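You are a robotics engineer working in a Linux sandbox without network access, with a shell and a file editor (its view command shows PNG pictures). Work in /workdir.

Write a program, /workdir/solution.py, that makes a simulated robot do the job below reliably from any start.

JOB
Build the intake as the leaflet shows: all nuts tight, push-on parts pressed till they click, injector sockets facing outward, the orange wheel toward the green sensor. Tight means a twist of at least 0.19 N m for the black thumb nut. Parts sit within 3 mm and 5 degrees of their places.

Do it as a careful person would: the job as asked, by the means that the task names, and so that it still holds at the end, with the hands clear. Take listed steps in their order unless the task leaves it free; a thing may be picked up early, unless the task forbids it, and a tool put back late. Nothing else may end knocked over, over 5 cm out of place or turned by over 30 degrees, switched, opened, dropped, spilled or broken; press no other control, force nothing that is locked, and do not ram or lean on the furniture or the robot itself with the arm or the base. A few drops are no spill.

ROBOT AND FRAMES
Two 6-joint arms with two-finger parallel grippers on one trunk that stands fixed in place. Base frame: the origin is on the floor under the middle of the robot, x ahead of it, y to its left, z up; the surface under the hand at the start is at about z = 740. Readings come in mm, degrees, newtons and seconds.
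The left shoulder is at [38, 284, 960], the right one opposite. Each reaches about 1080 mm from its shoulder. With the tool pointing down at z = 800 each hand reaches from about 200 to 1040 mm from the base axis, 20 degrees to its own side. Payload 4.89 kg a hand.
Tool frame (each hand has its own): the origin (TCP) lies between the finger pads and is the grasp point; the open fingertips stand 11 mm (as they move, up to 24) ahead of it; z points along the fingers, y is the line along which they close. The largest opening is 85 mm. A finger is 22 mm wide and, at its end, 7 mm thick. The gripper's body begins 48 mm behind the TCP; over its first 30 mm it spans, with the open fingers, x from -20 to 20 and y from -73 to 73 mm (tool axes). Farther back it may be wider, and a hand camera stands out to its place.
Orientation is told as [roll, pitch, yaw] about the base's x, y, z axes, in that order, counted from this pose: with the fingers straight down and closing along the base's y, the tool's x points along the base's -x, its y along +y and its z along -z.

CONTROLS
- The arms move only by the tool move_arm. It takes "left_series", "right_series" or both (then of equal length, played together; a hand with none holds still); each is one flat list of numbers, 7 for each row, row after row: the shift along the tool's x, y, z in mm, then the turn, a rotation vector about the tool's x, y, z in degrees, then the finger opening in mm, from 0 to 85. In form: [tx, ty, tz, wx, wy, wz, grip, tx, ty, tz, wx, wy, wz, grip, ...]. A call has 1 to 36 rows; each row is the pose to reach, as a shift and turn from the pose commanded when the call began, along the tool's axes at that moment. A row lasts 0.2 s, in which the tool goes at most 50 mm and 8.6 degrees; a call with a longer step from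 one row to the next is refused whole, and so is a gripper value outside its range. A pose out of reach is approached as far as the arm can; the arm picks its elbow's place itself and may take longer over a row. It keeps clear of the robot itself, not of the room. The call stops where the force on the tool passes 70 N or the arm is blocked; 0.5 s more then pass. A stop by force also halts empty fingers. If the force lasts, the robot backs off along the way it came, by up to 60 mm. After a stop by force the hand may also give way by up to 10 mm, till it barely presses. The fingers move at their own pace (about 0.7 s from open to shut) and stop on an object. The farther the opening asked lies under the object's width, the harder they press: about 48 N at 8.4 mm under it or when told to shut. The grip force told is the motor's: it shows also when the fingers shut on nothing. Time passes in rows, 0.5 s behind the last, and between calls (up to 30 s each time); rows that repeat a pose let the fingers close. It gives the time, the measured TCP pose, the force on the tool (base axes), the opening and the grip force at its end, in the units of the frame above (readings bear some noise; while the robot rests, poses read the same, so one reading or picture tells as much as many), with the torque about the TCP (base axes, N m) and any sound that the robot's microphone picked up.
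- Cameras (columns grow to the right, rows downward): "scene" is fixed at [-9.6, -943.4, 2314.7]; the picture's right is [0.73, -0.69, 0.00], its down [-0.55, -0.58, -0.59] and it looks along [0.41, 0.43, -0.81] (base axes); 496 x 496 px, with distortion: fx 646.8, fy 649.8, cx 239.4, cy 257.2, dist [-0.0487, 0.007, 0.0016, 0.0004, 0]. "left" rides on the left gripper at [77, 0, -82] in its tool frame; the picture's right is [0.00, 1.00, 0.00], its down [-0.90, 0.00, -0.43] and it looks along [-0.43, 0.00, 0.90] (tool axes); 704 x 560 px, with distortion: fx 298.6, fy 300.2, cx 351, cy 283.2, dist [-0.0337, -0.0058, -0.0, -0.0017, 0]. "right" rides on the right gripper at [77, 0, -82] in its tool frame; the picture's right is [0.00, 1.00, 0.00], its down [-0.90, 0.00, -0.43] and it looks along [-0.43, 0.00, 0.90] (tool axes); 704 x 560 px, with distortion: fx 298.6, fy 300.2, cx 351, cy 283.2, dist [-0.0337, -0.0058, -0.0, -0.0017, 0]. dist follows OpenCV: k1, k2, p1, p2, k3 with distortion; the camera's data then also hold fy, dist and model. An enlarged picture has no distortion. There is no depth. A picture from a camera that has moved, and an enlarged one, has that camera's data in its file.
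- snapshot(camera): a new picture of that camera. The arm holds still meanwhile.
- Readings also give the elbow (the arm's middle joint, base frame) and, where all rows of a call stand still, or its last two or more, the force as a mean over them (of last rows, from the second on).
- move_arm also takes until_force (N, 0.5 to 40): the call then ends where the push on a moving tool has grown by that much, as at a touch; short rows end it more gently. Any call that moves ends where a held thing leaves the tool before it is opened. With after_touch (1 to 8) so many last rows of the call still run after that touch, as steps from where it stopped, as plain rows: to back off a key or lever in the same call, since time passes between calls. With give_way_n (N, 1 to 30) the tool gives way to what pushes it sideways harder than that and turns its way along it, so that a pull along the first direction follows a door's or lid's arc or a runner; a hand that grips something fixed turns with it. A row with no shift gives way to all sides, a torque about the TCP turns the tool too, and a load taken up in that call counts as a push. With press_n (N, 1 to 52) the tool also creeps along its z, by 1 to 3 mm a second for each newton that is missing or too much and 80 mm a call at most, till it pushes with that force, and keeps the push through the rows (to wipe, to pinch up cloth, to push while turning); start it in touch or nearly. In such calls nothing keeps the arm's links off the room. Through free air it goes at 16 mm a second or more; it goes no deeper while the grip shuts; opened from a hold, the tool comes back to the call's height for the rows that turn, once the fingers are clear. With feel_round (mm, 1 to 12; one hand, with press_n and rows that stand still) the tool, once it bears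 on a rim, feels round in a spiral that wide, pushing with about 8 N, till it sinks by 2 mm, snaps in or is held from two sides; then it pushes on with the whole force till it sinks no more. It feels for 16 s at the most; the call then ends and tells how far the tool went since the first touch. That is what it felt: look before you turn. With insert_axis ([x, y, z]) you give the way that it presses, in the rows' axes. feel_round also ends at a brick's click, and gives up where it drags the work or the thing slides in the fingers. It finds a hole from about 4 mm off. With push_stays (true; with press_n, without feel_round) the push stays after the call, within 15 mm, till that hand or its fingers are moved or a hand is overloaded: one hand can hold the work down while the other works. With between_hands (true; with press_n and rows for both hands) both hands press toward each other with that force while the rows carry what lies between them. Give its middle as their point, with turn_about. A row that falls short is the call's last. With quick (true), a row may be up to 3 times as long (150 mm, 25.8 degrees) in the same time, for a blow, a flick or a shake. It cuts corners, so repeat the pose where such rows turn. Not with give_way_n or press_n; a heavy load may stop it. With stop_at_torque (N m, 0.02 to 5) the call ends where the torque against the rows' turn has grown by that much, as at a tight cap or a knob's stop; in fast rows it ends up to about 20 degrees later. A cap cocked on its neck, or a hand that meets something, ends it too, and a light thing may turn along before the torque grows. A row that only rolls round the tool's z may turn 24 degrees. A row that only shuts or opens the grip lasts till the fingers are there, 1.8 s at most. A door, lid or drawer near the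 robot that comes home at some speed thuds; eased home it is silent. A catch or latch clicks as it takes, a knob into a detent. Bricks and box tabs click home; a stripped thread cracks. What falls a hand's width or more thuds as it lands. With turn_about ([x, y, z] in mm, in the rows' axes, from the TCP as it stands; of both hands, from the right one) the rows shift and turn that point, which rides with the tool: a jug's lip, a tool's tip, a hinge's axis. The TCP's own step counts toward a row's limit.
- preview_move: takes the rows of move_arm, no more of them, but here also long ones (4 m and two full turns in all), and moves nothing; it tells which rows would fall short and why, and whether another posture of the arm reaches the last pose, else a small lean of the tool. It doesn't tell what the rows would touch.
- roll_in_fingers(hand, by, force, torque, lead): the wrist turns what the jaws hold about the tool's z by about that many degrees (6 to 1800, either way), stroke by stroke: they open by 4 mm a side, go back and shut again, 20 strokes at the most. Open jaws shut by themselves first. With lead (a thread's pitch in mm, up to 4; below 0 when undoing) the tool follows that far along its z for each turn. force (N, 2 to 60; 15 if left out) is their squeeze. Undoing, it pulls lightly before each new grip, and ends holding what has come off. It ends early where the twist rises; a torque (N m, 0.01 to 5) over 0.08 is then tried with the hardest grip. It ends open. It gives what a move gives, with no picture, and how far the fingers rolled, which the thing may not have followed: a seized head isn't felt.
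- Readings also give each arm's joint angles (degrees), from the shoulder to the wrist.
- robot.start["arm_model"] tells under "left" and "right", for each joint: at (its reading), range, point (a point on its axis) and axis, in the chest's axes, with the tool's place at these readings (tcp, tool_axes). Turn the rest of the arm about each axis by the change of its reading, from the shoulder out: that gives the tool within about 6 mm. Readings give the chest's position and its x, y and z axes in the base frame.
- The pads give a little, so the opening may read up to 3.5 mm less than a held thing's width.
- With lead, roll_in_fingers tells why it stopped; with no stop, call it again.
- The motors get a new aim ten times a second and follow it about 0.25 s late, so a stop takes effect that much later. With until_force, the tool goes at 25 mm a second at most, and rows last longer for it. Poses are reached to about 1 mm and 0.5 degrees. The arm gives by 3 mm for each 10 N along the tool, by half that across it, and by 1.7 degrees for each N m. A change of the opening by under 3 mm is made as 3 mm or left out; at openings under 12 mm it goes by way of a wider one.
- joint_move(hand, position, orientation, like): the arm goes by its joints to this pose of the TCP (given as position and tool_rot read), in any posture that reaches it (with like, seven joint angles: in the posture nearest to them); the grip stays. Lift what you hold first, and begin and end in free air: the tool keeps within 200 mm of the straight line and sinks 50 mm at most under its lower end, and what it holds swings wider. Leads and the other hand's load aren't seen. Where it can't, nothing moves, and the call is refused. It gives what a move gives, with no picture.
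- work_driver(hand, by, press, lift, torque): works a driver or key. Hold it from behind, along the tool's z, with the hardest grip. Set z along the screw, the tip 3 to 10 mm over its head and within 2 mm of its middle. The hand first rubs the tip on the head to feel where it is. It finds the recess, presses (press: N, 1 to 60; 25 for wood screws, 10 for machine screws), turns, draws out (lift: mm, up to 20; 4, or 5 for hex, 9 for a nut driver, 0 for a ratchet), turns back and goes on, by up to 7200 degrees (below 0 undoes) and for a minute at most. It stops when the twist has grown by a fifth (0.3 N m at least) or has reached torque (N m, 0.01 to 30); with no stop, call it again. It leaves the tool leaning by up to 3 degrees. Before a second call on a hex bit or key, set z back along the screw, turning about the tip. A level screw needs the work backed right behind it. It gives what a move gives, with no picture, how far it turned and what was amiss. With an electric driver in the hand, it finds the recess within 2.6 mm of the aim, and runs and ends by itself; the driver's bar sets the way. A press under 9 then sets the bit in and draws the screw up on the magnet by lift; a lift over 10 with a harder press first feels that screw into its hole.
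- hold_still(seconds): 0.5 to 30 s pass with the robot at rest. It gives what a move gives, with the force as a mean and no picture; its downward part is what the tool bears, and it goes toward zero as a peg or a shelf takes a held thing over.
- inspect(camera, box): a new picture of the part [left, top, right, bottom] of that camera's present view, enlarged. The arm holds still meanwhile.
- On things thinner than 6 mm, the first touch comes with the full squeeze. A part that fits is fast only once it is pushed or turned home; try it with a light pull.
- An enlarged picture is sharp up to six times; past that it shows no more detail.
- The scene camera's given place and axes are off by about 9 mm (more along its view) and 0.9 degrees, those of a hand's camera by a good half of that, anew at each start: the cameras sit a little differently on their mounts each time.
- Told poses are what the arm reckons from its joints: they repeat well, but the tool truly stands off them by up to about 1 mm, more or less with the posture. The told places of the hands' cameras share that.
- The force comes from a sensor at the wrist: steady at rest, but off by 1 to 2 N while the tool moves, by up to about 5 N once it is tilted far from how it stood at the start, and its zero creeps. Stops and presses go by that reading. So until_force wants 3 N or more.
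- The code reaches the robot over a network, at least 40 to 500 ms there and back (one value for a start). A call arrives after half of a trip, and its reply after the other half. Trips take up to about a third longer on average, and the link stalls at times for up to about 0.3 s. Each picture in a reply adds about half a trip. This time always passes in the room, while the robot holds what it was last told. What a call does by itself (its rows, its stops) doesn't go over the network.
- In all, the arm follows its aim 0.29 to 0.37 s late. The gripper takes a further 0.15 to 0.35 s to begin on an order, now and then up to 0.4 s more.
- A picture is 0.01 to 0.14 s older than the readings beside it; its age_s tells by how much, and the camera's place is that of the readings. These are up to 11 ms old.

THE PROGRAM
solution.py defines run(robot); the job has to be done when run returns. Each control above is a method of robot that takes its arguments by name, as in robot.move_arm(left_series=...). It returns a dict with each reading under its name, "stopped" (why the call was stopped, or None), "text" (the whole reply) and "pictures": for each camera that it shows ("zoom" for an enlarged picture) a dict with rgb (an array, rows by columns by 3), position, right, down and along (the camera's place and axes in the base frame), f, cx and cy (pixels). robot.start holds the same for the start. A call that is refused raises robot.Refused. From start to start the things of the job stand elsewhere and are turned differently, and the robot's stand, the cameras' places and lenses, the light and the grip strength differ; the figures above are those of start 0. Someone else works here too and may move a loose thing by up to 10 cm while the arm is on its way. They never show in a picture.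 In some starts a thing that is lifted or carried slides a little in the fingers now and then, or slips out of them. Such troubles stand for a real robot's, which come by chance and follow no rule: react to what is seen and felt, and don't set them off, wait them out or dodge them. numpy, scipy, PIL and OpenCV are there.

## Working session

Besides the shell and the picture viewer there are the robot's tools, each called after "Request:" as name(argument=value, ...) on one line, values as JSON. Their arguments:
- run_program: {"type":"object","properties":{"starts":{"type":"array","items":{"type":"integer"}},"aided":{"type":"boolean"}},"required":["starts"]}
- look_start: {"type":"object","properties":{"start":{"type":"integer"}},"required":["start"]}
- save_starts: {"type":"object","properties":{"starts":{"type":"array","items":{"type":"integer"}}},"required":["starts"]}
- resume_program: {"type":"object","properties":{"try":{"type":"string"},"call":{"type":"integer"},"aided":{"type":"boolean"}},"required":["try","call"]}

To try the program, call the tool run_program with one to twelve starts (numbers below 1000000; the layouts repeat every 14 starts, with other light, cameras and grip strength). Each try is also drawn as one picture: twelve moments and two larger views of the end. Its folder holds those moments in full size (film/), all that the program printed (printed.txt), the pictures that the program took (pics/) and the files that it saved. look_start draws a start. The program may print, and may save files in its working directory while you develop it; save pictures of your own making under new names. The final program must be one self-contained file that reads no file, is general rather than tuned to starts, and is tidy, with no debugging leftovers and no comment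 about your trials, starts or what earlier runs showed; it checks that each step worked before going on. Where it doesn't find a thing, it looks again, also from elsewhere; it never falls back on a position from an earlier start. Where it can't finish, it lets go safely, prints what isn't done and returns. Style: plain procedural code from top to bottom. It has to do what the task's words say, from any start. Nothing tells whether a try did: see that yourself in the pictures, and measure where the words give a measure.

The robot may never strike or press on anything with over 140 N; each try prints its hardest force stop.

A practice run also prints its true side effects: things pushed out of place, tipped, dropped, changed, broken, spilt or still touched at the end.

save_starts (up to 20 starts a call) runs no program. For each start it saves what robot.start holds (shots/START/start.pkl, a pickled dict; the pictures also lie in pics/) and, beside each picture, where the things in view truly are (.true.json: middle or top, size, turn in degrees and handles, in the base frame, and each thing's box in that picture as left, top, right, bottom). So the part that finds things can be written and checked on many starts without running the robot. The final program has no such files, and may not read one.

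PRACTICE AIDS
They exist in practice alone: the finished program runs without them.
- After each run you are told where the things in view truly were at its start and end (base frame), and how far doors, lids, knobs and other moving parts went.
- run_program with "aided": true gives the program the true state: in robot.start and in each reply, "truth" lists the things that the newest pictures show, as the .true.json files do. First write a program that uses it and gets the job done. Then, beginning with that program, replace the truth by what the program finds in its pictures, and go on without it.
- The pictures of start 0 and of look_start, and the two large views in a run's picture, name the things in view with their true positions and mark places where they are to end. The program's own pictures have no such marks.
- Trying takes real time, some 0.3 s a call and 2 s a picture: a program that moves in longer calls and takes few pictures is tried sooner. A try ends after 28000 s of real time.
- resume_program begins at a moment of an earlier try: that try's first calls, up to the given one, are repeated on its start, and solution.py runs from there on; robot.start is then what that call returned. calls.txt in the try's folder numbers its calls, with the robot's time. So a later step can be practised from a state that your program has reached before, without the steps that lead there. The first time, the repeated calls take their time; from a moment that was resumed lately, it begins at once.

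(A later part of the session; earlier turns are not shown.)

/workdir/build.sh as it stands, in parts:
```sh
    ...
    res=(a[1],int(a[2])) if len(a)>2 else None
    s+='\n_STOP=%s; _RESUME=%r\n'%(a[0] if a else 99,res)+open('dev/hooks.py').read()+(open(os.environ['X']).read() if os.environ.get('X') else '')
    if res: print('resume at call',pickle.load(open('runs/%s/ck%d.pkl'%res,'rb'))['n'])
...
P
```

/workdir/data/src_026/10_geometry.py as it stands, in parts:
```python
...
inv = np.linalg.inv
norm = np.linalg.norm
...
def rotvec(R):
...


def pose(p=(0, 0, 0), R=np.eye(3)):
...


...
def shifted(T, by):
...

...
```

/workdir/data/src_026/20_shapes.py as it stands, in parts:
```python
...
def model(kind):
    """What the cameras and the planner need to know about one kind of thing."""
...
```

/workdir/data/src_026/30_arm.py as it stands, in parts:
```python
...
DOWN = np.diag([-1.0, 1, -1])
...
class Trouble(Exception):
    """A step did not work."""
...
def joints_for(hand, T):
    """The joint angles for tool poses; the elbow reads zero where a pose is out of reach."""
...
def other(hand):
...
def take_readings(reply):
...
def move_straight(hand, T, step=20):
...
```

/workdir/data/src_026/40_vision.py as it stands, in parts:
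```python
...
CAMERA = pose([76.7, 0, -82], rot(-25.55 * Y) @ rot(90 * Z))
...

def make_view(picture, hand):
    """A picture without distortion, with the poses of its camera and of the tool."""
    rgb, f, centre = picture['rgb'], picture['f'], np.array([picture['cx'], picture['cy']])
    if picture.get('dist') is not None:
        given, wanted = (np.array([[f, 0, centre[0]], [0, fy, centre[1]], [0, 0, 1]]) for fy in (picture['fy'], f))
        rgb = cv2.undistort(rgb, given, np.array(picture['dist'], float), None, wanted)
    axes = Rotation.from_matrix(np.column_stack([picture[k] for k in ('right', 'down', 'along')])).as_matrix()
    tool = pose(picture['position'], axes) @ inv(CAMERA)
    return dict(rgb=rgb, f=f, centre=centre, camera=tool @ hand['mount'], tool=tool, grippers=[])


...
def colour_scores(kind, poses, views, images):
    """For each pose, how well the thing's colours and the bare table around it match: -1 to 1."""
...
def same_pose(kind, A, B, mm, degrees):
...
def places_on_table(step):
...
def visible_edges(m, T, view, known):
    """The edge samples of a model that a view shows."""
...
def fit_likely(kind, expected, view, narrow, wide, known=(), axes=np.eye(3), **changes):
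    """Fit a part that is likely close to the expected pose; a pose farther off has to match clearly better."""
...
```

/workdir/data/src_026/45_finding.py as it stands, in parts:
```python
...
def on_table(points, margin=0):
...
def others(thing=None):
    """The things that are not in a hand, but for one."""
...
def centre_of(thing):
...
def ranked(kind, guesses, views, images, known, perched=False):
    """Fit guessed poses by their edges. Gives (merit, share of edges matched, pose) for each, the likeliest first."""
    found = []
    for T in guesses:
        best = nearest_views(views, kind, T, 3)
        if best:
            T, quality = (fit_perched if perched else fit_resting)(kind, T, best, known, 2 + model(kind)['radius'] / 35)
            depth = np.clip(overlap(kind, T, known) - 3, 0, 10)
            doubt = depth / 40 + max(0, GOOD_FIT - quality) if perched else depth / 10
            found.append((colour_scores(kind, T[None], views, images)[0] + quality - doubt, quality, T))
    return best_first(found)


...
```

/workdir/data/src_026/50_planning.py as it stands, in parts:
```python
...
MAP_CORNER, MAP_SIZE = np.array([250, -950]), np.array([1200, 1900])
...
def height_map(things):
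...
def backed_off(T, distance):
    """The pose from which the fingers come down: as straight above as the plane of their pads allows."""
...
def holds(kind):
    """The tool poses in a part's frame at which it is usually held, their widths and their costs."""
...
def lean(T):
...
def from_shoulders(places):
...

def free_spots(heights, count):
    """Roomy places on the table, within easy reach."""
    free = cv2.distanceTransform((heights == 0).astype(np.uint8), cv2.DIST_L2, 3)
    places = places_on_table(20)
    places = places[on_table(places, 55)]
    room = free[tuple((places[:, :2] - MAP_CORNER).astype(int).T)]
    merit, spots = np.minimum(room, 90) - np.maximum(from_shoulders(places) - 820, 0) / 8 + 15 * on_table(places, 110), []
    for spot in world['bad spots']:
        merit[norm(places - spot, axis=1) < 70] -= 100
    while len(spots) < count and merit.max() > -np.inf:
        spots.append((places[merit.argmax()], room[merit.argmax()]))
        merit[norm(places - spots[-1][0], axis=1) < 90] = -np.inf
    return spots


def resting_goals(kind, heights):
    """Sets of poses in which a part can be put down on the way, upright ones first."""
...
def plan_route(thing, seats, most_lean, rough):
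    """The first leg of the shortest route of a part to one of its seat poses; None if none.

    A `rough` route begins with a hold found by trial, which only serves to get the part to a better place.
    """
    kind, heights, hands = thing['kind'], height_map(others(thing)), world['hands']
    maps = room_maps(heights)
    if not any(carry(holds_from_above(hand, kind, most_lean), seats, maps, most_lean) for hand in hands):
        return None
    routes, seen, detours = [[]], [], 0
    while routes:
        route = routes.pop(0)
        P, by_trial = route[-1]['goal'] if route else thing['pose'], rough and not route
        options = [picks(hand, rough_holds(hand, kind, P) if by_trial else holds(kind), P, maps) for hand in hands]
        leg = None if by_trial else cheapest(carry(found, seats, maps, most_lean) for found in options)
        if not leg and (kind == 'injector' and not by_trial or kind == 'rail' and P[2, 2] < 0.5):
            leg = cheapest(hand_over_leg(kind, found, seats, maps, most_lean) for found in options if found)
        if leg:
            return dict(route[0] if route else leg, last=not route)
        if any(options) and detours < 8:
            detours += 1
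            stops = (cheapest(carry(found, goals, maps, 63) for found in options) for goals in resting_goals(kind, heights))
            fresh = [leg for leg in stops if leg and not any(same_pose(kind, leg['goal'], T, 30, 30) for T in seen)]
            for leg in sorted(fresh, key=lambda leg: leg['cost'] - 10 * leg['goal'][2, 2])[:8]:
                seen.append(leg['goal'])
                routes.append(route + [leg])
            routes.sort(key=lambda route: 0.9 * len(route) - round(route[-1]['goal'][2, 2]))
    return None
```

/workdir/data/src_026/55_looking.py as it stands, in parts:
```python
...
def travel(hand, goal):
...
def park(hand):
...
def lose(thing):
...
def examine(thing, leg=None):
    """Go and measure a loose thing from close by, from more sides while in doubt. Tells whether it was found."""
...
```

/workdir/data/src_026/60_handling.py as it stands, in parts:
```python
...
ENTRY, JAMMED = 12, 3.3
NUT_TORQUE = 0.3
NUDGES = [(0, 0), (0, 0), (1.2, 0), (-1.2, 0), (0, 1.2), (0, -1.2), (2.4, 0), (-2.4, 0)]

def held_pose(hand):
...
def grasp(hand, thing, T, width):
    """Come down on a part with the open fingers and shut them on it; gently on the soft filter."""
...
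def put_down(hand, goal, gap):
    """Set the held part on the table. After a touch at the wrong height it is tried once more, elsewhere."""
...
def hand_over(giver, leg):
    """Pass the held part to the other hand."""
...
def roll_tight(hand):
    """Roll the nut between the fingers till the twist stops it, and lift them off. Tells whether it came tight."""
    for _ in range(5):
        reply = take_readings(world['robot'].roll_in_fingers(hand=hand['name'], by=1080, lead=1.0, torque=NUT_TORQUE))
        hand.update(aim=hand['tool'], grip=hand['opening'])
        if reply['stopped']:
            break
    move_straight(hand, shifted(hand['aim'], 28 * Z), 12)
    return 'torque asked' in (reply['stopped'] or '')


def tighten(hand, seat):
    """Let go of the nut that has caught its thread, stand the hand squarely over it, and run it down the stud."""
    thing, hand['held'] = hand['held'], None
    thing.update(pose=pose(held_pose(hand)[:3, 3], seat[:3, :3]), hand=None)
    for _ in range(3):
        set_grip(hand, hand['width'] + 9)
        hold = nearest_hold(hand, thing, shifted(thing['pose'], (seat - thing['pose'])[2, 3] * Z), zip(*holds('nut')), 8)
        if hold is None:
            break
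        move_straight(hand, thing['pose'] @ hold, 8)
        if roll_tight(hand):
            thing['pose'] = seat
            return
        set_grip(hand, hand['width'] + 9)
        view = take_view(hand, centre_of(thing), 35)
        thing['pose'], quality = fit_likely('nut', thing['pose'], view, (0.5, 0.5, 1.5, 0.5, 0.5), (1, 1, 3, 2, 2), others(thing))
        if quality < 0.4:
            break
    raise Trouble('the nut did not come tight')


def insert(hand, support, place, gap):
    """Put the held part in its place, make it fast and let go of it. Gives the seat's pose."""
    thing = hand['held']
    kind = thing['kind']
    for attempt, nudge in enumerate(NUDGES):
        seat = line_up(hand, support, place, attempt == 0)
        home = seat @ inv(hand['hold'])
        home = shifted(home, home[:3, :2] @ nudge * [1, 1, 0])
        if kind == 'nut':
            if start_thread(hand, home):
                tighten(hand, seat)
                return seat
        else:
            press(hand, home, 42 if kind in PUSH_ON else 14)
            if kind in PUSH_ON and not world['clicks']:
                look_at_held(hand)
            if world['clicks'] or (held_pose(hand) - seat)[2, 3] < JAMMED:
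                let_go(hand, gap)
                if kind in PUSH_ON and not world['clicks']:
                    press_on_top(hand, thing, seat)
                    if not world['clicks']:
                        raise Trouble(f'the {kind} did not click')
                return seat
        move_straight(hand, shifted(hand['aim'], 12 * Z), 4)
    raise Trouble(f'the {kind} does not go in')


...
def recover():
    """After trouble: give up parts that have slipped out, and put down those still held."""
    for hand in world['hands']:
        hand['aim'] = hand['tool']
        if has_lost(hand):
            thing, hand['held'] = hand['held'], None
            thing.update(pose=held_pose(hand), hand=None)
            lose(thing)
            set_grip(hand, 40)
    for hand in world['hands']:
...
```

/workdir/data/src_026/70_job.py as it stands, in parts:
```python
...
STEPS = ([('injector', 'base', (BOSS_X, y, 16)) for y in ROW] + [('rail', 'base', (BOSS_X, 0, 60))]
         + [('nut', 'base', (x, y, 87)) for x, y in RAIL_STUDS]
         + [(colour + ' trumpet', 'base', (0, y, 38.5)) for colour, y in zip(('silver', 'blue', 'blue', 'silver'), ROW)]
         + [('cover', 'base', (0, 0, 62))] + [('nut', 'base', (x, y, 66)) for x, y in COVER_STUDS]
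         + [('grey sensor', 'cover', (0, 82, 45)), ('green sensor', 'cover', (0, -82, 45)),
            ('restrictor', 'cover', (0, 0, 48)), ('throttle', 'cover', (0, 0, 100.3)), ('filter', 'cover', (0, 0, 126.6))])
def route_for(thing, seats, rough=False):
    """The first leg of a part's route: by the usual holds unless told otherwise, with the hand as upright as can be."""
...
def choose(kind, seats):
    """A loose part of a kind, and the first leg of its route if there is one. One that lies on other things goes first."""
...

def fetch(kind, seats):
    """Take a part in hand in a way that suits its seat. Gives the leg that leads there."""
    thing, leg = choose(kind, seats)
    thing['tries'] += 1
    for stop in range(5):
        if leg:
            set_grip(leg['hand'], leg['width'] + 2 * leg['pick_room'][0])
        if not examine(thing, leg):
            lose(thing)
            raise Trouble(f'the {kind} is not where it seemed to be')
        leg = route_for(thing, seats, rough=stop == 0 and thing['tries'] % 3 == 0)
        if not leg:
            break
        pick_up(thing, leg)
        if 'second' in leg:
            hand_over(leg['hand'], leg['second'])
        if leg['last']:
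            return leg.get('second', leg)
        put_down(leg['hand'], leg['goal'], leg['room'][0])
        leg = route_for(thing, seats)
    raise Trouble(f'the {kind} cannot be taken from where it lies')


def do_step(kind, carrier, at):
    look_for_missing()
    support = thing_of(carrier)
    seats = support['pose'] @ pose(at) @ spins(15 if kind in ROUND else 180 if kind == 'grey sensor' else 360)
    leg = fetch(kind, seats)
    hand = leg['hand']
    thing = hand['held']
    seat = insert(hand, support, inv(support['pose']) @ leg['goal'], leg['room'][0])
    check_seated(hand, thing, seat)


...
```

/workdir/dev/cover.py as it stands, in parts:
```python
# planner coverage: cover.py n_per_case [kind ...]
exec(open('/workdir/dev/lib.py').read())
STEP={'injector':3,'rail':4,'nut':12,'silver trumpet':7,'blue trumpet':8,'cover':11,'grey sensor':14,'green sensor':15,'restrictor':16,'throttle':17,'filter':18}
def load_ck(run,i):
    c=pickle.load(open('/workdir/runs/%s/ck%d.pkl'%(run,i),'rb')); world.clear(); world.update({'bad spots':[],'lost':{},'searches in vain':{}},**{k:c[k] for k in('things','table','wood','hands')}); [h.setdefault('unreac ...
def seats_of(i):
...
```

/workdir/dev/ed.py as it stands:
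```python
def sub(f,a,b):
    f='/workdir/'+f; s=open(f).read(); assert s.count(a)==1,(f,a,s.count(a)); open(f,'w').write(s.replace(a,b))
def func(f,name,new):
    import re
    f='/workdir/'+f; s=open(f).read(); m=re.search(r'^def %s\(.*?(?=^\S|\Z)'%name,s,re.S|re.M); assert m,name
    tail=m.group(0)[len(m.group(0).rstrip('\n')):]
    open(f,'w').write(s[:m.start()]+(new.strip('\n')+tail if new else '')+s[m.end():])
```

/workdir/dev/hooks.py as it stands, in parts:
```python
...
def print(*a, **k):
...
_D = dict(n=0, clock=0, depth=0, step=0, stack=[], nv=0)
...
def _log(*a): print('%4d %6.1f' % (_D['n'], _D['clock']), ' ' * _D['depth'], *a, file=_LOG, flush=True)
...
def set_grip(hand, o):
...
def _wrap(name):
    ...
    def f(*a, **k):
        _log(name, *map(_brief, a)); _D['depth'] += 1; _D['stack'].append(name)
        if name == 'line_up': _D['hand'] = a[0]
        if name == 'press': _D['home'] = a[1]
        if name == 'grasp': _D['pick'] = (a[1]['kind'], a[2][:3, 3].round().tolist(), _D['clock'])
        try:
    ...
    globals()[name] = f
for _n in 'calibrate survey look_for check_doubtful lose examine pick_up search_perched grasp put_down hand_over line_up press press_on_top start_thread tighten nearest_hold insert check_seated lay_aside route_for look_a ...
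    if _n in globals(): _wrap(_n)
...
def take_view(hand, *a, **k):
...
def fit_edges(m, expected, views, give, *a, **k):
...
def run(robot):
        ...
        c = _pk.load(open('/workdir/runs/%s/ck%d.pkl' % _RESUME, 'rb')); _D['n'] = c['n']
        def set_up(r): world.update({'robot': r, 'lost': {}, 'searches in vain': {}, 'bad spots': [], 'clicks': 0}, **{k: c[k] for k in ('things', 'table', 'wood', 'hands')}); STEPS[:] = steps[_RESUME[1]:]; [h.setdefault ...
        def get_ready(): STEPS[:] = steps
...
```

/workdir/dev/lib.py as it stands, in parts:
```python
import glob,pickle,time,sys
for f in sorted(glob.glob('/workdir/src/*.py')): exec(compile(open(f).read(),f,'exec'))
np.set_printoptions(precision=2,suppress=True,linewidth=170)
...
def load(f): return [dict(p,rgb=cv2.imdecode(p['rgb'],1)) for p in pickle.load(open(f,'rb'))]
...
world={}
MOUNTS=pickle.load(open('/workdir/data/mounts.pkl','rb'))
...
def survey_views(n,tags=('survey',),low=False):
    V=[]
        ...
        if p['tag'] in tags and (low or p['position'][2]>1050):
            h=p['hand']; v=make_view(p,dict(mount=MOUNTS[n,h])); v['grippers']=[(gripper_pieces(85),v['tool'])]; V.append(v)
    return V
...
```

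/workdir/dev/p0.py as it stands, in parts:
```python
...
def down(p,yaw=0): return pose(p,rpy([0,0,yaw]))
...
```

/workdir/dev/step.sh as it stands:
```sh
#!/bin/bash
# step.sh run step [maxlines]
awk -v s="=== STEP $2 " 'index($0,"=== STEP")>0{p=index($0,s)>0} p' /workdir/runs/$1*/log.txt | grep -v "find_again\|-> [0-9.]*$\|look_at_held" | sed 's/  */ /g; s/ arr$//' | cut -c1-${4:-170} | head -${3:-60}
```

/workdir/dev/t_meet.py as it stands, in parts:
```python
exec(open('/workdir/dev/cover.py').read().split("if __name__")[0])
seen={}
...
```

```bash
cd /workdir; python - <<'P'
import sys; sys.path.insert(0,'dev')
from ed import *
sub('src/40_vision.py','''def make_view(picture, hand):''','''def told_camera(picture):
    axes = np.column_stack([picture[k] for k in ('right', 'down', 'along')])
    return pose(picture['position'], Rotation.from_matrix(axes).as_matrix())


def make_view(picture, hand):''')
sub('src/40_vision.py','''    axes = Rotation.from_matrix(np.column_stack([picture[k] for k in ('right', 'down', 'along')])).as_matrix()
    tool = pose(picture['position'], axes) @ inv(CAMERA)
''','''    tool = told_camera(picture) @ inv(hand['told mount'])
''')
sub('src/70_job.py','''        hand['aim'] = hand['tool']


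def run''','''        hand.update({'aim': hand['tool'], 'told mount': inv(hand['tool']) @ told_camera(hand['lens'])})


def run''')
sub('dev/hooks.py',"[h.setdefault('unreached', []) for h in world['hands']]","[(h.setdefault('unreached', []), h.setdefault('told mount', CAMERA)) for h in world['hands']]")
sub('dev/cover.py',"[h.setdefault('unreached',[]) for h in world['hands']]","[(h.setdefault('unreached',[]),h.setdefault('told mount',CAMERA)) for h in world['hands']]")
sub('dev/lib.py',"dict(mount=MOUNTS[n,h])","{'mount':MOUNTS[n,h],'told mount':CAMERA}")
sub('src/60_handling.py','''            break
    move_straight(hand, shifted(hand['aim'], 28 * Z), 12)
    return 'torque asked\'''','''            break
    set_grip(hand, max(hand['grip'], hand['width'] + 9))
    move_straight(hand, shifted(hand['aim'], 28 * Z), 12)
    return 'torque asked\'''')
sub('src/60_handling.py','''        set_grip(hand, hand['width'] + 9)
        view = take_view(hand, centre_of(thing), 35)''','''        view = take_view(hand, centre_of(thing), 35)''')
P
cat > dev/x5.py <<'P'

# experiment: forced lean for rolling
_nh = nearest_hold
def nearest_hold(hand, thing, seat, choice, most_lean):
    if thing['kind'] == 'nut' and _D['step'] == 12: choice = [c for c in choice if abs(lean(c[0]) - LEAN) < 0.3]
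    G = _nh(hand, thing, seat, choice, most_lean)
    if G is not None: _log('JOINTS', joints_for(hand, seat @ G))
    return G
LEAN = 6
P
X=dev/x5.py ./build.sh 12 026_start58 12; python - <<'P'
import pickle,numpy as np,sys
exec(open('/workdir/dev/lib.py').read())
import glob
for n in (0,1,2,3,4,5):
    s=pickle.load(open('/workdir/shots/%d/start.pkl'%n,'rb'))
    for h in ('left','right'):
        T=pose(s[h+'_position'],Rotation.from_euler('xyz',s[h+'_tool_rot'],degrees=True).as_matrix()@DOWN)
        D=inv(CAMERA)@inv(T)@told_camera(s['pictures'][h]); print(n,h,s[h+'_tool_rot'],D[:3,3],rotvec(D))
P
```

```text
resume at call 445
2117 lines
0 left [0.0, 0.0, 0.0] [-0.2  -0.04  0.09] [-0.08  0.09 -0.02]
0 right [0.0, 0.0, 0.0] [0.3  0.14 0.18] [-0.03  0.04  0.01]
1 left [0.0, 0.0, 0.0] [0.   0.14 0.18] [ 0.06 -0.02 -0.05]
1 right [-0.1, 0.0, 0.0] [ 0.16 -0.14 -0.18] [ 0.04 -0.01 -0.09]
2 left [0.0, 0.0, 0.0] [0.6  0.32 0.26] [ 0.12 -0.05  0.  ]
2 right [-0.1, 0.0, 0.0] [ 0.06 -0.09 -0.04] [ 0.04 -0.01 -0.04]
3 left [0.0, 0.0, 0.0] [-0.3  -0.22  0.  ] [-0.02  0.    0.01]
3 right [0.0, -0.1, 0.0] [ 0.1   0.14 -0.19] [ 0.02 -0.04 -0.02]
4 left [0.0, 0.0, 0.0] [0.1  0.06 0.58] [ 0.11 -0.05 -0.05]
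4 right [0.0, 0.0, 0.0] [ 0.3  -0.18 -0.09] [ 0.17 -0.05 -0.06]
5 left [0.0, 0.0, 0.1] [ 0.13 -0.45  0.01] [0.08 0.02 0.  ]
5 right [0.1, 0.1, 0.1] [ 0.08 -0.24 -0.3 ] [ 0.04 -0.02  0.  ]
```

Request:
resume_program(try="026_start58", call=445)

```text
start 58: the program ran to its end; ended at 1563 s after 27 calls; force stops 0; side effects: none; picture: runs/028_start58/film.png
truly, at the start (base frame, mm): red fuel rail middle [830.0, 109.0, 754.0], turned -177.0 degrees; carbon plenum cover middle [717.0, -137.0, 769.0], turned -98.0 degrees; short silver trumpet middle [950.0, -711.0, 758.0], turned -126.0 degrees; long blue trumpet middle [890.0, -381.0, 767.0], turned 132.0 degrees; long blue trumpet middle [762.0, -397.0, 767.0], turned -117.0 degrees; short silver trumpet middle [923.0, -605.0, 758.0], turned 108.0 degrees; fuel injector middle [653.0, 142.0, 748.0], turned -95.0 degrees; fuel injector middle [936.0, 250.0, 748.0], turned -84.0 degrees; fuel injector middle [798.0, 339.0, 748.0], turned 22.0 degrees; fuel injector middle [1010.0, -23.0, 748.0], turned 70.0 degrees; black thumb nut middle [830.0, 262.0, 747.0], turned -84.0 degrees; black thumb nut middle [677.0, 216.0, 747.0], turned 42.0 degrees; black thumb nut middle [614.0, -101.0, 747.0], turned 147.0 degrees; black thumb nut middle [731.0, 207.0, 747.0], turned -161.0 degrees; grey pressure sensor middle [893.0, -484.0, 750.0], turned 30.0 degrees; green temperature sensor middle [852.0, -549.0, 749.0], turned 35.0 degrees
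truly, at the end (base frame, mm): red fuel rail middle [816.0, -179.0, 813.0], turned -90.0 degrees; carbon plenum cover middle [907.0, -170.0, 831.0], turned -90.0 degrees; short silver trumpet middle [908.0, -266.0, 796.0], turned -61.0 degrees; long blue trumpet middle [908.0, -202.0, 805.0], turned 148.0 degrees; long blue trumpet middle [908.0, -138.0, 805.0], turned -90.0 degrees; short silver trumpet middle [908.0, -75.0, 796.0], turned 169.0 degrees; fuel injector middle [825.0, -138.0, 782.0], turned -90.0 degrees; fuel injector middle [825.0, -202.0, 782.0], turned -91.0 degrees; fuel injector middle [825.0, -74.0, 782.0], turned -90.0 degrees; fuel injector middle [825.0, -266.0, 782.0], turned -90.0 degrees; black thumb nut middle [830.0, 262.0, 747.0], turned -84.0 degrees; black thumb nut middle [802.0, -234.0, 834.0], turned 91.0 degrees; black thumb nut middle [802.0, -106.0, 834.0], turned -132.0 degrees; black thumb nut middle [892.0, -2.0, 813.0], turned -49.0 degrees; grey pressure sensor middle [893.0, -484.0, 750.0], turned 30.0 degrees; green temperature sensor middle [852.0, -549.0, 749.0], turned 35.0 degrees
```

```bash
cd /workdir; dev/step.sh 028_start58 12 200 200 | grep -A14 "tighten" | head -24; sed -i 's/^LEAN = .*/LEAN = 7.5/' dev/x5.py; X=dev/x5.py ./build.sh 12 026_start58 12
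```

```text
 465 1396.9 tighten right [892.2 -2.6 804.5]l179
 466 1399.5 nearest_hold right nut[893. -2. 819.] [892.6 -2.2 804.5]l179 n144 8
 466 1399.5 -> [-1.8 -0.5 27.6]l6
 466 1399.5 JOINTS [18.8 74.6 16.5 95.9 91.7 18.2]
 468 1470.9 REPLY roll_in_fingers {'fingers rolled': 1030.0, 'strokes': 7}
 468 1470.9 . [3.3 1.1 5.2] F [-0.3 -0.7 -0.8] M [0.07, -0.02, 0.06] w 34.0
 469 1538.0 REPLY roll_in_fingers {'fingers rolled': 900.0, 'strokes': 6}
 469 1538.0 . [2.4 0.5 3.3] F [-0.4 -0.8 -0.9] M [0.08, -0.05, 0.07] w 33.2
 470 1560.3 REPLY roll_in_fingers {'stopped': 'the twist at the wrist rose to the torque asked for', 'fingers rolled': 17.0, 'strokes': 2}
 470 1560.3 . [2.7 1.1 4.6] F [-0.4 -1.1 0.1] M [0.14, -0.08, 0.07] w 34.0
 471 1562.3 check_seated right nut[892. -3. 812.] [892.2 -2.6 804.5]l179
 472 1562.3 fit nut v [472] q0.86 [-0.9 -0.2 -0.2] [ 0. -0.3 0. ]
 472 1562.3 fit nut v [472] q0.87 [-0.9 -0.2 -0.1] [-0.1 -0.9 -0. ]
resume at call 445
2117 lines
```

Request:
resume_program(try="026_start58", call=445)

```text
start 58: the program ran to its end; ended at 1573 s after 24 calls; force stops 0; side effects: none; picture: runs/029_start58/film.png
truly, at the start (base frame, mm): red fuel rail middle [830.0, 109.0, 754.0], turned -177.0 degrees; carbon plenum cover middle [717.0, -137.0, 769.0], turned -98.0 degrees; short silver trumpet middle [950.0, -711.0, 758.0], turned -126.0 degrees; long blue trumpet middle [890.0, -381.0, 767.0], turned 132.0 degrees; long blue trumpet middle [762.0, -397.0, 767.0], turned -117.0 degrees; short silver trumpet middle [923.0, -605.0, 758.0], turned 108.0 degrees; fuel injector middle [653.0, 142.0, 748.0], turned -95.0 degrees; fuel injector middle [936.0, 250.0, 748.0], turned -84.0 degrees; fuel injector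 middle [798.0, 339.0, 748.0], turned 22.0 degrees; fuel injector middle [1010.0, -23.0, 748.0], turned 70.0 degrees; black thumb nut middle [830.0, 262.0, 747.0], turned -84.0 degrees; black thumb nut middle [677.0, 216.0, 747.0], turned 42.0 degrees; black thumb nut middle [614.0, -101.0, 747.0], turned 147.0 degrees; black thumb nut middle [731.0, 207.0, 747.0], turned -161.0 degrees; grey pressure sensor middle [893.0, -484.0, 750.0], turned 30.0 degrees; green temperature sensor middle [852.0, -549.0, 749.0], turned 35.0 degrees
truly, at the end (base frame, mm): red fuel rail middle [816.0, -179.0, 813.0], turned -90.0 degrees; carbon plenum cover middle [907.0, -170.0, 831.0], turned -90.0 degrees; fuel injector middle [825.0, -138.0, 782.0], turned -90.0 degrees; fuel injector middle [825.0, -202.0, 782.0], turned -91.0 degrees; fuel injector middle [825.0, -74.0, 782.0], turned -90.0 degrees; fuel injector middle [825.0, -266.0, 782.0], turned -90.0 degrees; black thumb nut middle [830.0, 262.0, 747.0], turned -84.0 degrees; black thumb nut middle [802.0, -234.0, 834.0], turned 91.0 degrees; black thumb nut middle [802.0, -106.0, 834.0], turned -132.0 degrees; black thumb nut middle [892.0, -2.0, 813.0], turned -24.0 degrees; grey pressure sensor middle [893.0, -484.0, 750.0], turned 30.0 degrees; green temperature sensor middle [852.0, -549.0, 749.0], turned 35.0 degrees; white restrictor middle [1011.0, -521.0, 764.0], turned 127.0 degrees; throttle body middle [696.0, -616.0, 758.0], turned -154.0 degrees; red air filter middle [792.0, -627.0, 767.0], turned 89.0 degrees; injector block middle [868.0, 175.0, 747.0], turned -90.0 degrees
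```

```bash
cd /workdir; dev/step.sh 029_start58 12 200 200 | grep -A24 "tighten" | head -34
```

```text
 462 1393.9 tighten right [890.3 -3.5 804.7]l180
 463 1397.2 nearest_hold right nut[891. -2. 820.] [890.9 -1.8 804.7]l180 n144 8
 463 1397.2 -> [-2.4 0. 27.6]l8
 463 1397.2 JOINTS [ 19.6 72.2 21.9 100.3 94.1 34.6]
 465 1476.8 REPLY roll_in_fingers {'fingers rolled': 798.0, 'strokes': 9}
 465 1476.8 . [4.4 1.1 8.5] F [-0.9 -0.8 -0.3] M [0.07, -0.15, 0.05] w 33.2
 466 1544.2 REPLY roll_in_fingers {'fingers rolled': 940.0, 'strokes': 6}
 466 1544.2 . [4.8 1.3 7.6] F [-0.5 -1.3 -0.1] M [0.17, -0.06, 0.08] w 34.0
 467 1569.9 REPLY roll_in_fingers {'stopped': 'the twist at the wrist rose to the torque asked for', 'fingers rolled': 121.0, 'strokes': 3}
 467 1569.9 . [2.2 0.9 7.5] F [-0.7 -1. -0.3] M [0.14, -0.09, 0.09] w 33.6
 468 1571.8 check_seated right nut[890. -4. 812.] [890.3 -3.5 804.7]l180
 469 1571.8 fit nut v [469] q0.76 [1.1 1.9 0. ] [-0.4 0.2 0. ]
 469 1571.8 fit nut v [469] q0.82 [1. 2. 0.1] [-1. 0.8 0. ]
```

```bash
cd /workdir; python - <<'P'
import sys; sys.path.insert(0,'dev')
from ed import *
f='src/60_handling.py'
sub(f,"NUT_TORQUE = 0.3\n","NUT_TORQUE, OVER_NUT = 0.3, 32\n")
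func(f,'pick_up','''
def come_over(thing, leg):
    """Bring the open fingers over a part, and have a last look at it."""
    hand, m = leg['hand'], model(thing['kind'])
    park(other(hand))
    set_grip(hand, leg['width'] + 2 * leg['pick_room'][0])
    travel(hand, backed_off(thing['pose'] @ leg['hold'], 22))
    view = take_view(hand, centre_of(thing), m['radius'] + 15)
    found, quality = fit_edges(m, thing['pose'], [view], (1, 1, 0.1, 0.05, 0.05, 0.5), others(thing), count=300)
    if quality > 0.35:
        thing['pose'] = found
    elif thing['tries'] < 4 and len(visible_edges(m, thing['pose'], view, others(thing))) > 50:
        raise Trouble(f'the {thing["kind"]} is no longer at its place')


def pick_up(thing, leg):
    T = thing['pose'] @ leg['hold']
    grasp(leg['hand'], thing, T, leg['width'])
    move_straight(leg['hand'], backed_off(T, 25), 12)
''')
sub(f,"set_grip(hand, max(hand['grip'], hand['width'] + 9))","set_grip(hand, max(hand['grip'], OVER_NUT))")
func(f,'tighten','''
def tighten(hand, thing, seat):
    """Stand the hand squarely over a nut that is on its stud, and run it down. The strokes need a bent elbow."""
    set_grip(hand, OVER_NUT)
    for least_elbow in (16, 20, 0, 0):
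        thing['pose'] = pose(thing['pose'][:3, 3], seat[:3, :3])
        low = shifted(thing['pose'], (seat - thing['pose'])[2, 3] * Z)
        bent = joints_for(hand, low @ holds('nut')[0])[:, 2] > least_elbow
        hold = nearest_hold(hand, thing, low, itertools.compress(zip(*holds('nut')), bent), 8)
        if hold is not None:
            move_straight(hand, thing['pose'] @ hold, 8)
            if roll_tight(hand):
                thing['pose'] = seat
                return
            view = take_view(hand, centre_of(thing), 35)
            thing['pose'], quality = fit_likely('nut', thing['pose'], view, (0.5, 0.5, 1.5, 0.5, 0.5), (1, 1, 3, 2, 2), others(thing))
            if quality < 0.4:
                break
    raise Trouble('the nut did not come tight')
''')
sub(f,'''                tighten(hand, seat)
                return seat''','''                hand['held'] = None
                thing.update(pose=held_pose(hand), hand=None)
                return seat''')
sub(f,'''"""Put the held part in its place, make it fast and let go of it. Gives the seat's pose."""''','''"""Put the held part in its place and press it home, or start a nut on its stud. Gives the seat's pose."""''')
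f='src/70_job.py'
func(f,'fetch','''
def fetch(kind, seats):
    """Take a part in hand in a way that suits its seat, but leave a nut that is on its stud already.

    Gives the part and the leg that leads to the seat.
    """
    thing, leg = choose(kind, seats)
    thing['tries'] += 1
    for stop in range(5):
        if leg:
            set_grip(leg['hand'], leg['width'] + 2 * leg['pick_room'][0])
        if not examine(thing, leg):
            lose(thing)
            raise Trouble(f'the {kind} is not where it seemed to be')
        leg = route_for(thing, seats, rough=stop == 0 and thing['tries'] % 3 == 0)
        if not leg:
            break
        come_over(thing, leg)
        if kind == 'nut' and same_pose(kind, thing['pose'], shifted(seats[0], 4 * Z), 7, 10):
            return thing, dict(leg, goal=seats[0])
        pick_up(thing, leg)
        if 'second' in leg:
            hand_over(leg['hand'], leg['second'])
        if leg['last']:
            return thing, leg.get('second', leg)
        put_down(leg['hand'], leg['goal'], leg['room'][0])
        leg = route_for(thing, seats)
    raise Trouble(f'the {kind} cannot be taken from where it lies')
''')
sub(f,'''    leg = fetch(kind, seats)
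    hand = leg['hand']
    thing = hand['held']
    seat = insert(hand, support, inv(support['pose']) @ leg['goal'], leg['room'][0])
''','''    thing, leg = fetch(kind, seats)
    hand, seat = leg['hand'], leg['goal']
    if hand['held']:
        seat = insert(hand, support, inv(support['pose']) @ seat, leg['room'][0])
    if kind == 'nut':
        tighten(hand, thing, seat)
''')
f='src/50_planning.py'
func(f,'free_spots','''
def free_spots(heights, count):
    """Roomy places on the table, within easy reach and well away from its edges."""
    free = cv2.distanceTransform((heights == 0).astype(np.uint8), cv2.DIST_L2, 3)
    places = places_on_table(20)
    places = places[on_table(places, 55)]
    room = free[tuple((places[:, :2] - MAP_CORNER).astype(int).T)]
    inland = abs(places[:, None, :2] - world['table']).min((1, 2))
    merit, spots = np.minimum(room, 90) - np.maximum(from_shoulders(places) - 820, 0) / 8 + np.minimum(inland, 250) / 5, []
    for spot in world['bad spots']:
        merit[norm(places - spot, axis=1) < 70] -= 100
    while len(spots) < count and merit.max() > -np.inf:
        spots.append((places[merit.argmax()], room[merit.argmax()]))
        merit[norm(places - spots[-1][0], axis=1) < 90] = -np.inf
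    return spots
''')
f='src/45_finding.py'
sub(f,'''            found.append((colour_scores(kind, T[None], views, images)[0] + quality - doubt, quality, T))''','''            if not any(t['kind'] == kind and same_pose(kind, T, t['pose'], 12, 181) for t in known):
                found.append((colour_scores(kind, T[None], views, images)[0] + quality - doubt, quality, T))''')
sub('dev/hooks.py',"examine pick_up search_perched","examine come_over pick_up search_perched")
sub('dev/hooks.py',"        if name == 'line_up': _D['hand'] = a[0]\n","        if name == 'line_up': _D['hand'] = a[0]\n        if name == 'tighten': _D['hand'], _D['seat'] = a[0], a[2]\n")
P
cat > dev/t_spots.py <<'P'
exec(open('/workdir/dev/cover.py').read().split("if __name__")[0])
for s in range(54,64):
  for i in (0,14,15,16):
    try: load_ck('026_start%d'%s,i)
    except Exception: continue
    kind=STEPS[i][0]; thing=[t for t in world['things'] if t['kind']==kind and t['loose']][0]
    if i==0: print(s,world['table'].ravel(),end=' ')
    leg=route_for(thing,seats_of(i))
    print('|',kind[:5],'-' if leg['last'] else leg['goal'][:2,3].round(),end=' ')
    if i==16: print([(p[:2].round().tolist(),int(r)) for p,r in free_spots(height_map(others(thing)),3)],end='')
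  print()
P
python dev/t_spots.py
```

```text
54 [ 450. -715. 1140.  570.] | injec [ 790. -318.] | grey  [ 530. -235.] | green [ 530. -235.] | restr [ 530. -235.] [([730.0, -355.0], 95), ([570.0, 185.0], 89), ([710.0, 185.0], 65)]
55 [ 545. -720. 1245.  575.] | injec - | grey  [ 645. -140.] | green [ 645. -140.] | restr [ 645. -140.] [([645.0, 120.0], 90), ([645.0, -140.0], 87), ([645.0, -40.0], 87)]
56 [ 500. -820. 1190.  475.] | injec - | grey  [ 580. -200.] | green [ 580. -200.] | restr [ 553. -185.] [([920.0, 80.0], 87), ([620.0, 80.0], 90), ([660.0, 280.0], 89)]
57 [ 500. -820. 1195.  475.] | injec - | grey  [ 574. -211.] | green [ 580. -200.] | restr [ 580. -200.] [([940.0, 100.0], 91), ([620.0, 80.0], 91), ([680.0, 300.0], 101)]
58 [ 595. -815. 1290.  475.] | injec - 
59 [ 450. -770. 1140.  525.] | injec - | grey  [ 530. -250.] | green [ 530. -250.] | restr [ 560. -242.] [([890.0, 170.0], 93), ([570.0, 130.0], 91), ([710.0, 130.0], 63)]
60 [ 450. -670. 1145.  625.] | injec - | grey  [ 538. -233.] | green [ 563. -227.] | restr [ 550. -230.] [([570.0, 230.0], 92), ([830.0, -290.0], 89), ([550.0, -230.0], 94)]
61 [ 450. -520. 1140.  775.] | injec - | grey  [ 610. -280.] | green [530.  40.] | restr [ 610. -280.] [([710.0, -260.0], 100), ([810.0, -260.0], 97), ([890.0, -180.0], 96)]
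62 [ 550. -820. 1240.  475.] | injec - | grey  [ 642. -160.] | green [ 630. -160.] | restr [ 630. -160.] [([670.0, 80.0], 91), ([990.0, 120.0], 91), ([630.0, -160.0], 102)]
63 [ 500. -720. 1195.  580.] | injec - | grey  [ 580. -200.] | green [ 567. -197.] | restr [ 580. -200.] [([620.0, 180.0], 90), ([760.0, -360.0], 89), ([940.0, 220.0], 94)]
```

```bash
cd /workdir; python - <<'P'
import sys; sys.path.insert(0,'dev')
from ed import *
f='src/50_planning.py'
sub(f,'''    places = places[on_table(places, 55)]
    room = free[tuple((places[:, :2] - MAP_CORNER).astype(int).T)]
    inland = abs(places[:, None, :2] - world['table']).min((1, 2))
    merit, spots = np.minimum(room, 90) - np.maximum(from_shoulders(places) - 820, 0) / 8 + np.minimum(inland, 250) / 5, []
''','''    places = places[on_table(places, 55)]
    room = free[tuple((places[:, :2] - MAP_CORNER).astype(int).T)]
    merit, spots = np.minimum(room, 90) - np.maximum(from_shoulders(places) - 820, 0) / 8 - near_edge(places) / 4, []
''')
sub(f,'''def free_spots(''','''def near_edge(places):
    """How far places lie within the margin of the table from which a part might roll off."""
    return np.maximum(240 - abs(places[..., None, :2] - world['table']).min((-1, -2)), 0)


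def free_spots(''')
sub(f,'''key=lambda leg: leg['cost'] - 10 * leg['goal'][2, 2])[:8]:''','''key=lambda leg: leg['cost'] - 10 * leg['goal'][2, 2] + near_edge(leg['goal'][:3, 3]) / 40)[:8]:''')
P
sed -i "s/'-' if leg\['last'\] else leg\['goal'\]\[:2,3\].round()/'-' if leg['last'] else (leg['goal'][:2,3].round(),follow(dict(thing) and thing,seats_of(i)))/" dev/t_spots.py; python dev/t_spots.py | sed 's/array//g' | cut -c1-210
```

```text
54 [ 450. -715. 1140.  570.] | injec (([678., 229.]), 'l*lH') | grey  (([ 690., -455.]), 'rr') | green (([ 690., -455.]), 'rr') | restr (([ 690., -455.]), 'rr') [([730.0, -355.0], 95), ([570.0, 185.0], 89), ([6
55 [ 545. -720. 1245.  575.] | injec - | grey  (([ 885., -360.]), 'rr') | green (([ 885., -360.]), 'rr') | restr (([ 885., -360.]), 'rr') [([665.0, 180.0], 96), ([645.0, -140.0], 87), ([645.0, -40.0], 87)]
56 [ 500. -820. 1190.  475.] | injec - | grey  (([740.,  80.]), 'rr') | green (([740.,  80.]), 'rr') | restr (([ 732., -430.]), 'rrr') [([920.0, 80.0], 87), ([620.0, 80.0], 90), ([740.0, 80.0], 62)]
57 [ 500. -820. 1195.  475.] | injec - | grey  (([734.,  69.]), 'rlr') | green (([740.,  80.]), 'rr') | restr (([740.,  80.]), 'rr') [([940.0, 100.0], 91), ([740.0, 80.0], 63), ([620.0, 80.0], 91)]
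58 [ 595. -815. 1290.  475.] | injec - 
59 [ 450. -770. 1140.  525.] | injec - | grey  (([690., 130.]), 'rl') | green (([690., 130.]), 'rr') | restr (([712., 152.]), 'rlr') [([890.0, 170.0], 93), ([690.0, 130.0], 63), ([570.0, 130.0], 91)]
60 [ 450. -670. 1145.  625.] | injec - | grey  (([ 738., -430.]), 'rrr') | green (([ 763., -430.]), 'rrr') | restr (([ 750., -430.]), 'rr') [([830.0, -290.0], 89), ([570.0, 230.0], 92), ([750.0, -430.0], 90)]
61 [ 450. -520. 1140.  775.] | injec - | grey  (([ 690., -260.]), 'rl') | green (([ 690., -260.]), 'rr') | restr (([ 690., -260.]), 'rr') [([690.0, -260.0], 101), ([790.0, -260.0], 89), ([870.0, -200.0], 94)]
62 [ 550. -820. 1240.  475.] | injec - | grey  (([802.,  80.]), 'rlr') | green (([790.,  80.]), 'rr') | restr (([790.,  80.]), 'rr') [([670.0, 80.0], 91), ([990.0, 120.0], 91), ([790.0, 80.0], 63)]
63 [ 500. -720. 1195.  580.] | injec - | grey  (([ 740., -360.]), 'rr') | green (([ 729., -354.]), 'rrr') | restr (([ 740., -360.]), 'rr') [([740.0, -360.0], 98), ([620.0, 180.0], 90), ([940.0, 220.0], 94)]
```

```bash
cd /workdir; sed 's#/workdir/dev/cover.py#/workdir/dev/cover_old.py#' dev/t_spots.py > dev/t_spots_old.py; sed 's#/workdir/dev/lib.py#/workdir/dev/lib_old.py#' dev/cover.py > dev/cover_old.py; sed 's#/workdir/src/#/workdir/data/src_026/#' dev/lib.py > dev/lib_old.py; python dev/t_spots_old.py | sed 's/array//g; s/(\[[^]]*\]), //g' | cut -c1-80
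```

```text
54 [ 450. -715. 1140.  570.] | injec ('l*lH') | grey  ('rr') | green ('rr') | re
55 [ 545. -720. 1245.  575.] | injec - | grey  ('rl') | green ('rr') | restr ('r
56 [ 500. -820. 1190.  475.] | injec - | grey  ('rr') | green ('rr') | restr ('r
57 [ 500. -820. 1195.  475.] | injec - | grey  ('rrr') | green ('rr') | restr ('
58 [ 595. -815. 1290.  475.] | injec - 
59 [ 450. -770. 1140.  525.] | injec - | grey  ('rr') | green ('rr') | restr ('r
60 [ 450. -670. 1145.  625.] | injec - | grey  ('rrr') | green ('rrr') | restr (
61 [ 450. -520. 1140.  775.] | injec - | grey  ('rl') | green ('ll') | restr ('r
62 [ 550. -820. 1240.  475.] | injec - | grey  ('rrr') | green ('rr') | restr ('
63 [ 500. -720. 1195.  580.] | injec - | grey  ('rr') | green ('rrr') | restr ('
```

```bash
cd /workdir; cat > dev/x6.py <<'P'

# experiment: the first tightening of each nut is broken off
_ti = tighten; _broken = set()
def tighten(hand, thing, seat):
    if _D['step'] not in _broken:
        _broken.add(_D['step']); set_grip(hand, OVER_NUT)
        if _D['step'] % 2: take_readings(world['robot'].roll_in_fingers(hand=hand['name'], by=1080, lead=1.0, torque=NUT_TORQUE)); hand.update(aim=hand['tool'], grip=hand['opening'])
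        move_straight(hand, shifted(hand['aim'], 28 * Z), 12); raise Trouble('broken off')
    return _ti(hand, thing, seat)
P
X=dev/x6.py ./build.sh 13 026_start58 12
```

```text
resume at call 445
2136 lines
```

Request:
resume_program(try="026_start58", call=445)

```text
start 58: the program ran to its end; ended at 3460 s after 728 calls; force stops 0; side effects: none; picture: runs/030_start58/film.png
truly, at the start (base frame, mm): red fuel rail middle [830.0, 109.0, 754.0], turned -177.0 degrees; carbon plenum cover middle [717.0, -137.0, 769.0], turned -98.0 degrees; short silver trumpet middle [950.0, -711.0, 758.0], turned -126.0 degrees; long blue trumpet middle [890.0, -381.0, 767.0], turned 132.0 degrees; long blue trumpet middle [762.0, -397.0, 767.0], turned -117.0 degrees; short silver trumpet middle [923.0, -605.0, 758.0], turned 108.0 degrees; fuel injector middle [653.0, 142.0, 748.0], turned -95.0 degrees; fuel injector middle [936.0, 250.0, 748.0], turned -84.0 degrees; fuel injector middle [798.0, 339.0, 748.0], turned 22.0 degrees; fuel injector middle [1010.0, -23.0, 748.0], turned 70.0 degrees; black thumb nut middle [830.0, 262.0, 747.0], turned -84.0 degrees; black thumb nut middle [677.0, 216.0, 747.0], turned 42.0 degrees; black thumb nut middle [614.0, -101.0, 747.0], turned 147.0 degrees; black thumb nut middle [731.0, 207.0, 747.0], turned -161.0 degrees; grey pressure sensor middle [893.0, -484.0, 750.0], turned 30.0 degrees; green temperature sensor middle [852.0, -549.0, 749.0], turned 35.0 degrees
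truly, at the end (base frame, mm): red fuel rail middle [816.0, -179.0, 813.0], turned -90.0 degrees; carbon plenum cover middle [907.0, -170.0, 831.0], turned -90.0 degrees; fuel injector middle [825.0, -138.0, 782.0], turned -90.0 degrees; fuel injector middle [825.0, -202.0, 782.0], turned -91.0 degrees; fuel injector middle [825.0, -74.0, 782.0], turned -90.0 degrees; fuel injector middle [825.0, -266.0, 782.0], turned -90.0 degrees; black thumb nut middle [891.0, -9.0, 834.0], turned -131.0 degrees; black thumb nut middle [802.0, -234.0, 834.0], turned 91.0 degrees; black thumb nut middle [802.0, -106.0, 834.0], turned -132.0 degrees; black thumb nut middle [892.0, -2.0, 819.0], turned 30.0 degrees; grey pressure sensor middle [893.0, -484.0, 750.0], turned 30.0 degrees; green temperature sensor middle [852.0, -549.0, 749.0], turned 35.0 degrees; white restrictor middle [1011.0, -521.0, 764.0], turned 127.0 degrees; throttle body middle [696.0, -616.0, 758.0], turned -154.0 degrees; red air filter middle [792.0, -627.0, 767.0], turned 89.0 degrees
Trouble: broken off
Trouble: the nut is not where it seemed to be
Trouble: the nut has swung too far in the fingers
Trouble: the nut does not go in
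Trouble: the nut slipped out
Trouble: the nut did not come tight
FAILED ('nut', 'base', (-16, 168, 66))
Not done: nut, nut, grey sensor, green sensor, restrictor, throttle, filter
```

```bash
cd /workdir; (dev/step.sh 030_start58 12 200 170; dev/step.sh 030_start58 13 200 170) | grep -v " \. \|route_for\|-> leg" | awk '/TROUBLE/{p=1} /check_seated/{print; p=0} p' | head -60
```

```text
 464 1399.2 TROUBLE broken off
 464 1399.2 === STEP 12 nut cpu 5
 465 1402.5 examine nut[891. -2. 820.] leg[right w23 (6, 4, 0) last=True cost9.2]
 468 1406.6 search nut [468] 0 
 468 1406.6 search nut [467] 8 1.17(0.57)@910,24,752/92 1.12(0.52)@916,19,752/91 1.01(0.35)@916,21,752/89 0.96(0.25)@906,26,752/89 0.78(0.20)@913,27,752/89
 471 1412.7 search nut [471] 1 -0.14(0.27)@909,22,752/92
 471 1412.7 search nut [470] 8 0.52(0.33)@928,-23,752/90 0.44(0.28)@920,-30,752/90 0.36(0.21)@920,-35,752/90 0.34(0.16)@929,-41,752/90 0.29(0.18)@931,-34,748/0
 474 1420.2 search nut [471, 474] 1 -0.25(0.16)@908,23,752/91
 474 1420.2 search nut [473] 10 1.01(0.30)@999,-13,752/90 0.95(0.34)@984,-41,752/90 0.93(0.25)@1005,-16,748/180 0.93(0.30)@985,-11,748/0 0.91(0.38)@988,-10,752/92
 474 1420.2 search_perched nut[910. 24. 752.] (dict,dict) n21 25
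 474 1420.2 search nut [471, 474] 13 1.36(0.68)@920,-9,793/59 1.32(0.79)@908,-3,801/91 1.25(0.47)@912,-11,797/75 0.90(0.62)@904,-2,807/93 0.89(0.60)@895,-4,811/4
 477 1431.3 search nut [477] 0 
 477 1431.3 search nut [476] 8 0.97(0.57)@975,-81,752/90 0.83(0.73)@970,-70,752/90 0.67(0.41)@971,-74,748/0 0.67(0.19)@978,-81,752/90 0.53(0.27)@904,13,752/91
 481 1440.8 search nut [481] 1 0.59(0.59)@974,-85,752/90
 484 1443.9 search nut [481, 484] 1 0.65(0.65)@973,-86,752/89
 484 1443.9 -> False
 484 1443.9 lose nut[975. -81. 752.]
 484 1443.9 TROUBLE the nut is not where it seemed to be
 484 1443.9 === STEP 12 nut cpu 15
 484 1443.9 look_for nut
 490 1462.9 search nut [486, 490] 0 
 490 1462.9 search nut [486, 490] 1 -0.09(0.10)@975,-81,752/90
 490 1462.9 search_perched nut[975. -81. 752.] (dict,dict) n21 130
 490 1462.9 search nut [486, 490] 13 1.25(0.53)@892,2,825/5 1.23(0.55)@892,-3,818/1 1.14(0.46)@892,1,824/107 1.08(0.45)@894,-0,825/131 1.04(0.45)@892,-0,822/112
 490 1462.9 check_doubtful nut ((1.25,0.53,[891.7 2.6 817.4]l175),(0.01,0.28,[974.9 -83.6 764.3]l70))
 490 1462.9 examine nut[892. 2. 825.]
 494 1476.3 search nut [494] 6 1.09(0.56)@889,9,752/90 0.71(0.43)@885,6,752/90 0.65(0.35)@892,10,752/90 0.63(0.33)@893,11,752/90 0.60(0.34)@890,10,752/90
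 497 1480.6 search nut [497] 1 -0.11(0.26)@885,11,752/90
 497 1480.6 search nut [496] 6 0.98(0.65)@978,-77,752/90 0.67(0.65)@985,-78,752/90 0.35(0.34)@952,-54,752/90 0.21(0.24)@952,-53,752/90 0.19(0.25)@950,-43,752/90
 500 1485.0 search nut [500] 5 0.69(0.36)@971,-92,752/90 0.46(0.22)@972,-100,748/0 0.42(0.28)@972,-100,752/90 0.41(0.29)@971,-91,752/90 -0.18(0.17)@977,-74,752/90
 500 1485.0 search nut [499] 10 0.64(0.33)@985,-140,748/0 0.62(0.31)@985,-141,752/89 0.62(0.37)@980,-121,752/90 0.62(0.23)@987,-140,752/90 0.60(0.38)@975,-112,752/89
 503 1489.6 search nut [500, 503] 6 0.66(0.35)@970,-90,752/90 0.46(0.34)@969,-92,752/90 0.44(0.30)@972,-101,752/90 0.39(0.27)@971,-89,752/90 0.34(0.27)@970,-88,752/90
 503 1489.6 search nut [502] 10 0.67(0.38)@985,-142,752/89 0.65(0.26)@986,-140,752/89 0.60(0.52)@984,-137,752/90 0.56(0.27)@987,-141,752/90 0.53(0.27)@985,-139,748/0
 503 1489.6 search_perched nut[978. -77. 752.] (dict,dict) n21 25
 503 1489.6 search nut [500, 503] 13 0.97(0.65)@971,-99,766/72 0.94(0.66)@979,-113,757/73 0.94(0.71)@973,-101,763/72 0.87(0.71)@971,-77,745/73 0.84(0.60)@955,-80,795/107
 506 1502.1 search nut [506] 0 
 506 1502.1 search nut [505] 5 0.78(0.49)@984,-79,752/90 0.74(0.41)@979,-79,752/90 0.73(0.38)@980,-75,752/89 0.73(0.43)@977,-71,752/89 0.59(0.33)@975,-72,752/90
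 509 1505.5 search nut [506, 509] 0 
 509 1505.5 search nut [508] 5 0.91(0.57)@980,-79,752/90 0.78(0.50)@973,-69,752/91 0.78(0.47)@978,-72,752/89 0.72(0.47)@983,-81,752/90 0.61(0.45)@975,-69,752/89
 509 1505.5 search_perched nut[971. -99. 766.] (dict,dict) n21 25
 509 1505.5 search nut [506, 509] 13 1.11(0.66)@971,-80,773/76 1.08(0.66)@972,-81,771/86 1.00(0.58)@967,-76,772/27 0.98(0.60)@984,-87,758/64 0.91(0.53)@976,-80,750/7
 509 1505.5 -> False
 528 1554.6 search nut [524, 526, 528] 5 0.70(0.29)@864,-822,752/90 0.66(0.25)@843,-822,752/90 0.63(0.24)@832,-821,752/90 0.50(0.18)@813,-820,752/90 0.43(0.37)@907,-820,7
 540 1586.4 search nut [534, 538, 540] 5 0.88(0.46)@902,-482,752/90 0.63(0.41)@820,-618,752/90 0.48(0.42)@812,-637,752/89 0.25(0.41)@809,-637,752/90 0.16(0.35)@819,-617,7
 541 1596.8 examine nut[829. 261. 748.] leg[left w23 (6, 4, 0) last=True cost8.8]
 544 1601.5 search nut [544] 10 1.64(0.80)@830,262,748/0 1.60(0.79)@830,262,748/0 1.27(0.50)@831,261,748/180 1.26(0.43)@827,260,752/90 1.22(0.44)@828,262,752/90
 544 1601.5 fit nut v [544] q0.80 [ 0. 0. -0.] [ 0. 0. -0.8]
 544 1601.5 fit nut v [544] q0.80 [ 0. -0. -0.] [ 0. 0. -0.6]
 544 1601.5 -> True
 544 1601.5 come_over nut[830. 262. 748.] leg[left w23 (6, 4, 0) last=True cost8.8]
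 546 1607.2 fit nut v [546] q0.82 [ 0.1 0. -0. ] [0. 0. 0.]
 546 1607.2 pick_up nut[830. 262. 747.] leg[left w23 (6, 4, 0) last=True cost8.8]
 546 1607.2 grasp left nut[830. 262. 747.] [828. 262. 767.6]l6 23.20
 548 1613.0 grip 0 -> 22.0 force 58.1
 549 1615.0 insert left base[ 872. -171. 785.] [-16. 168. 66.]l180 4
 549 1615.0 line_up left base[ 872. -171. 785.] [-16. 168. 66.]l180 True
 551 1620.0 fit nut v [551] q0.89 [-0.1 -0.1 0.1] [ 0. -0.2 0. ]
 551 1620.0 fit nut v [551] q0.90 [-0.4 -0. 0.5] [ 0. -0.5 -0. ]
 552 1620.0 fit base v [552, 551] q0.42 [1.4 1. 0.1] [ 0.3 -0.2 0.2]
 554 1623.3 fit nut v [554] q0.91 [-0.1 0. 0.1] [-0. -0.1 0. ]
```

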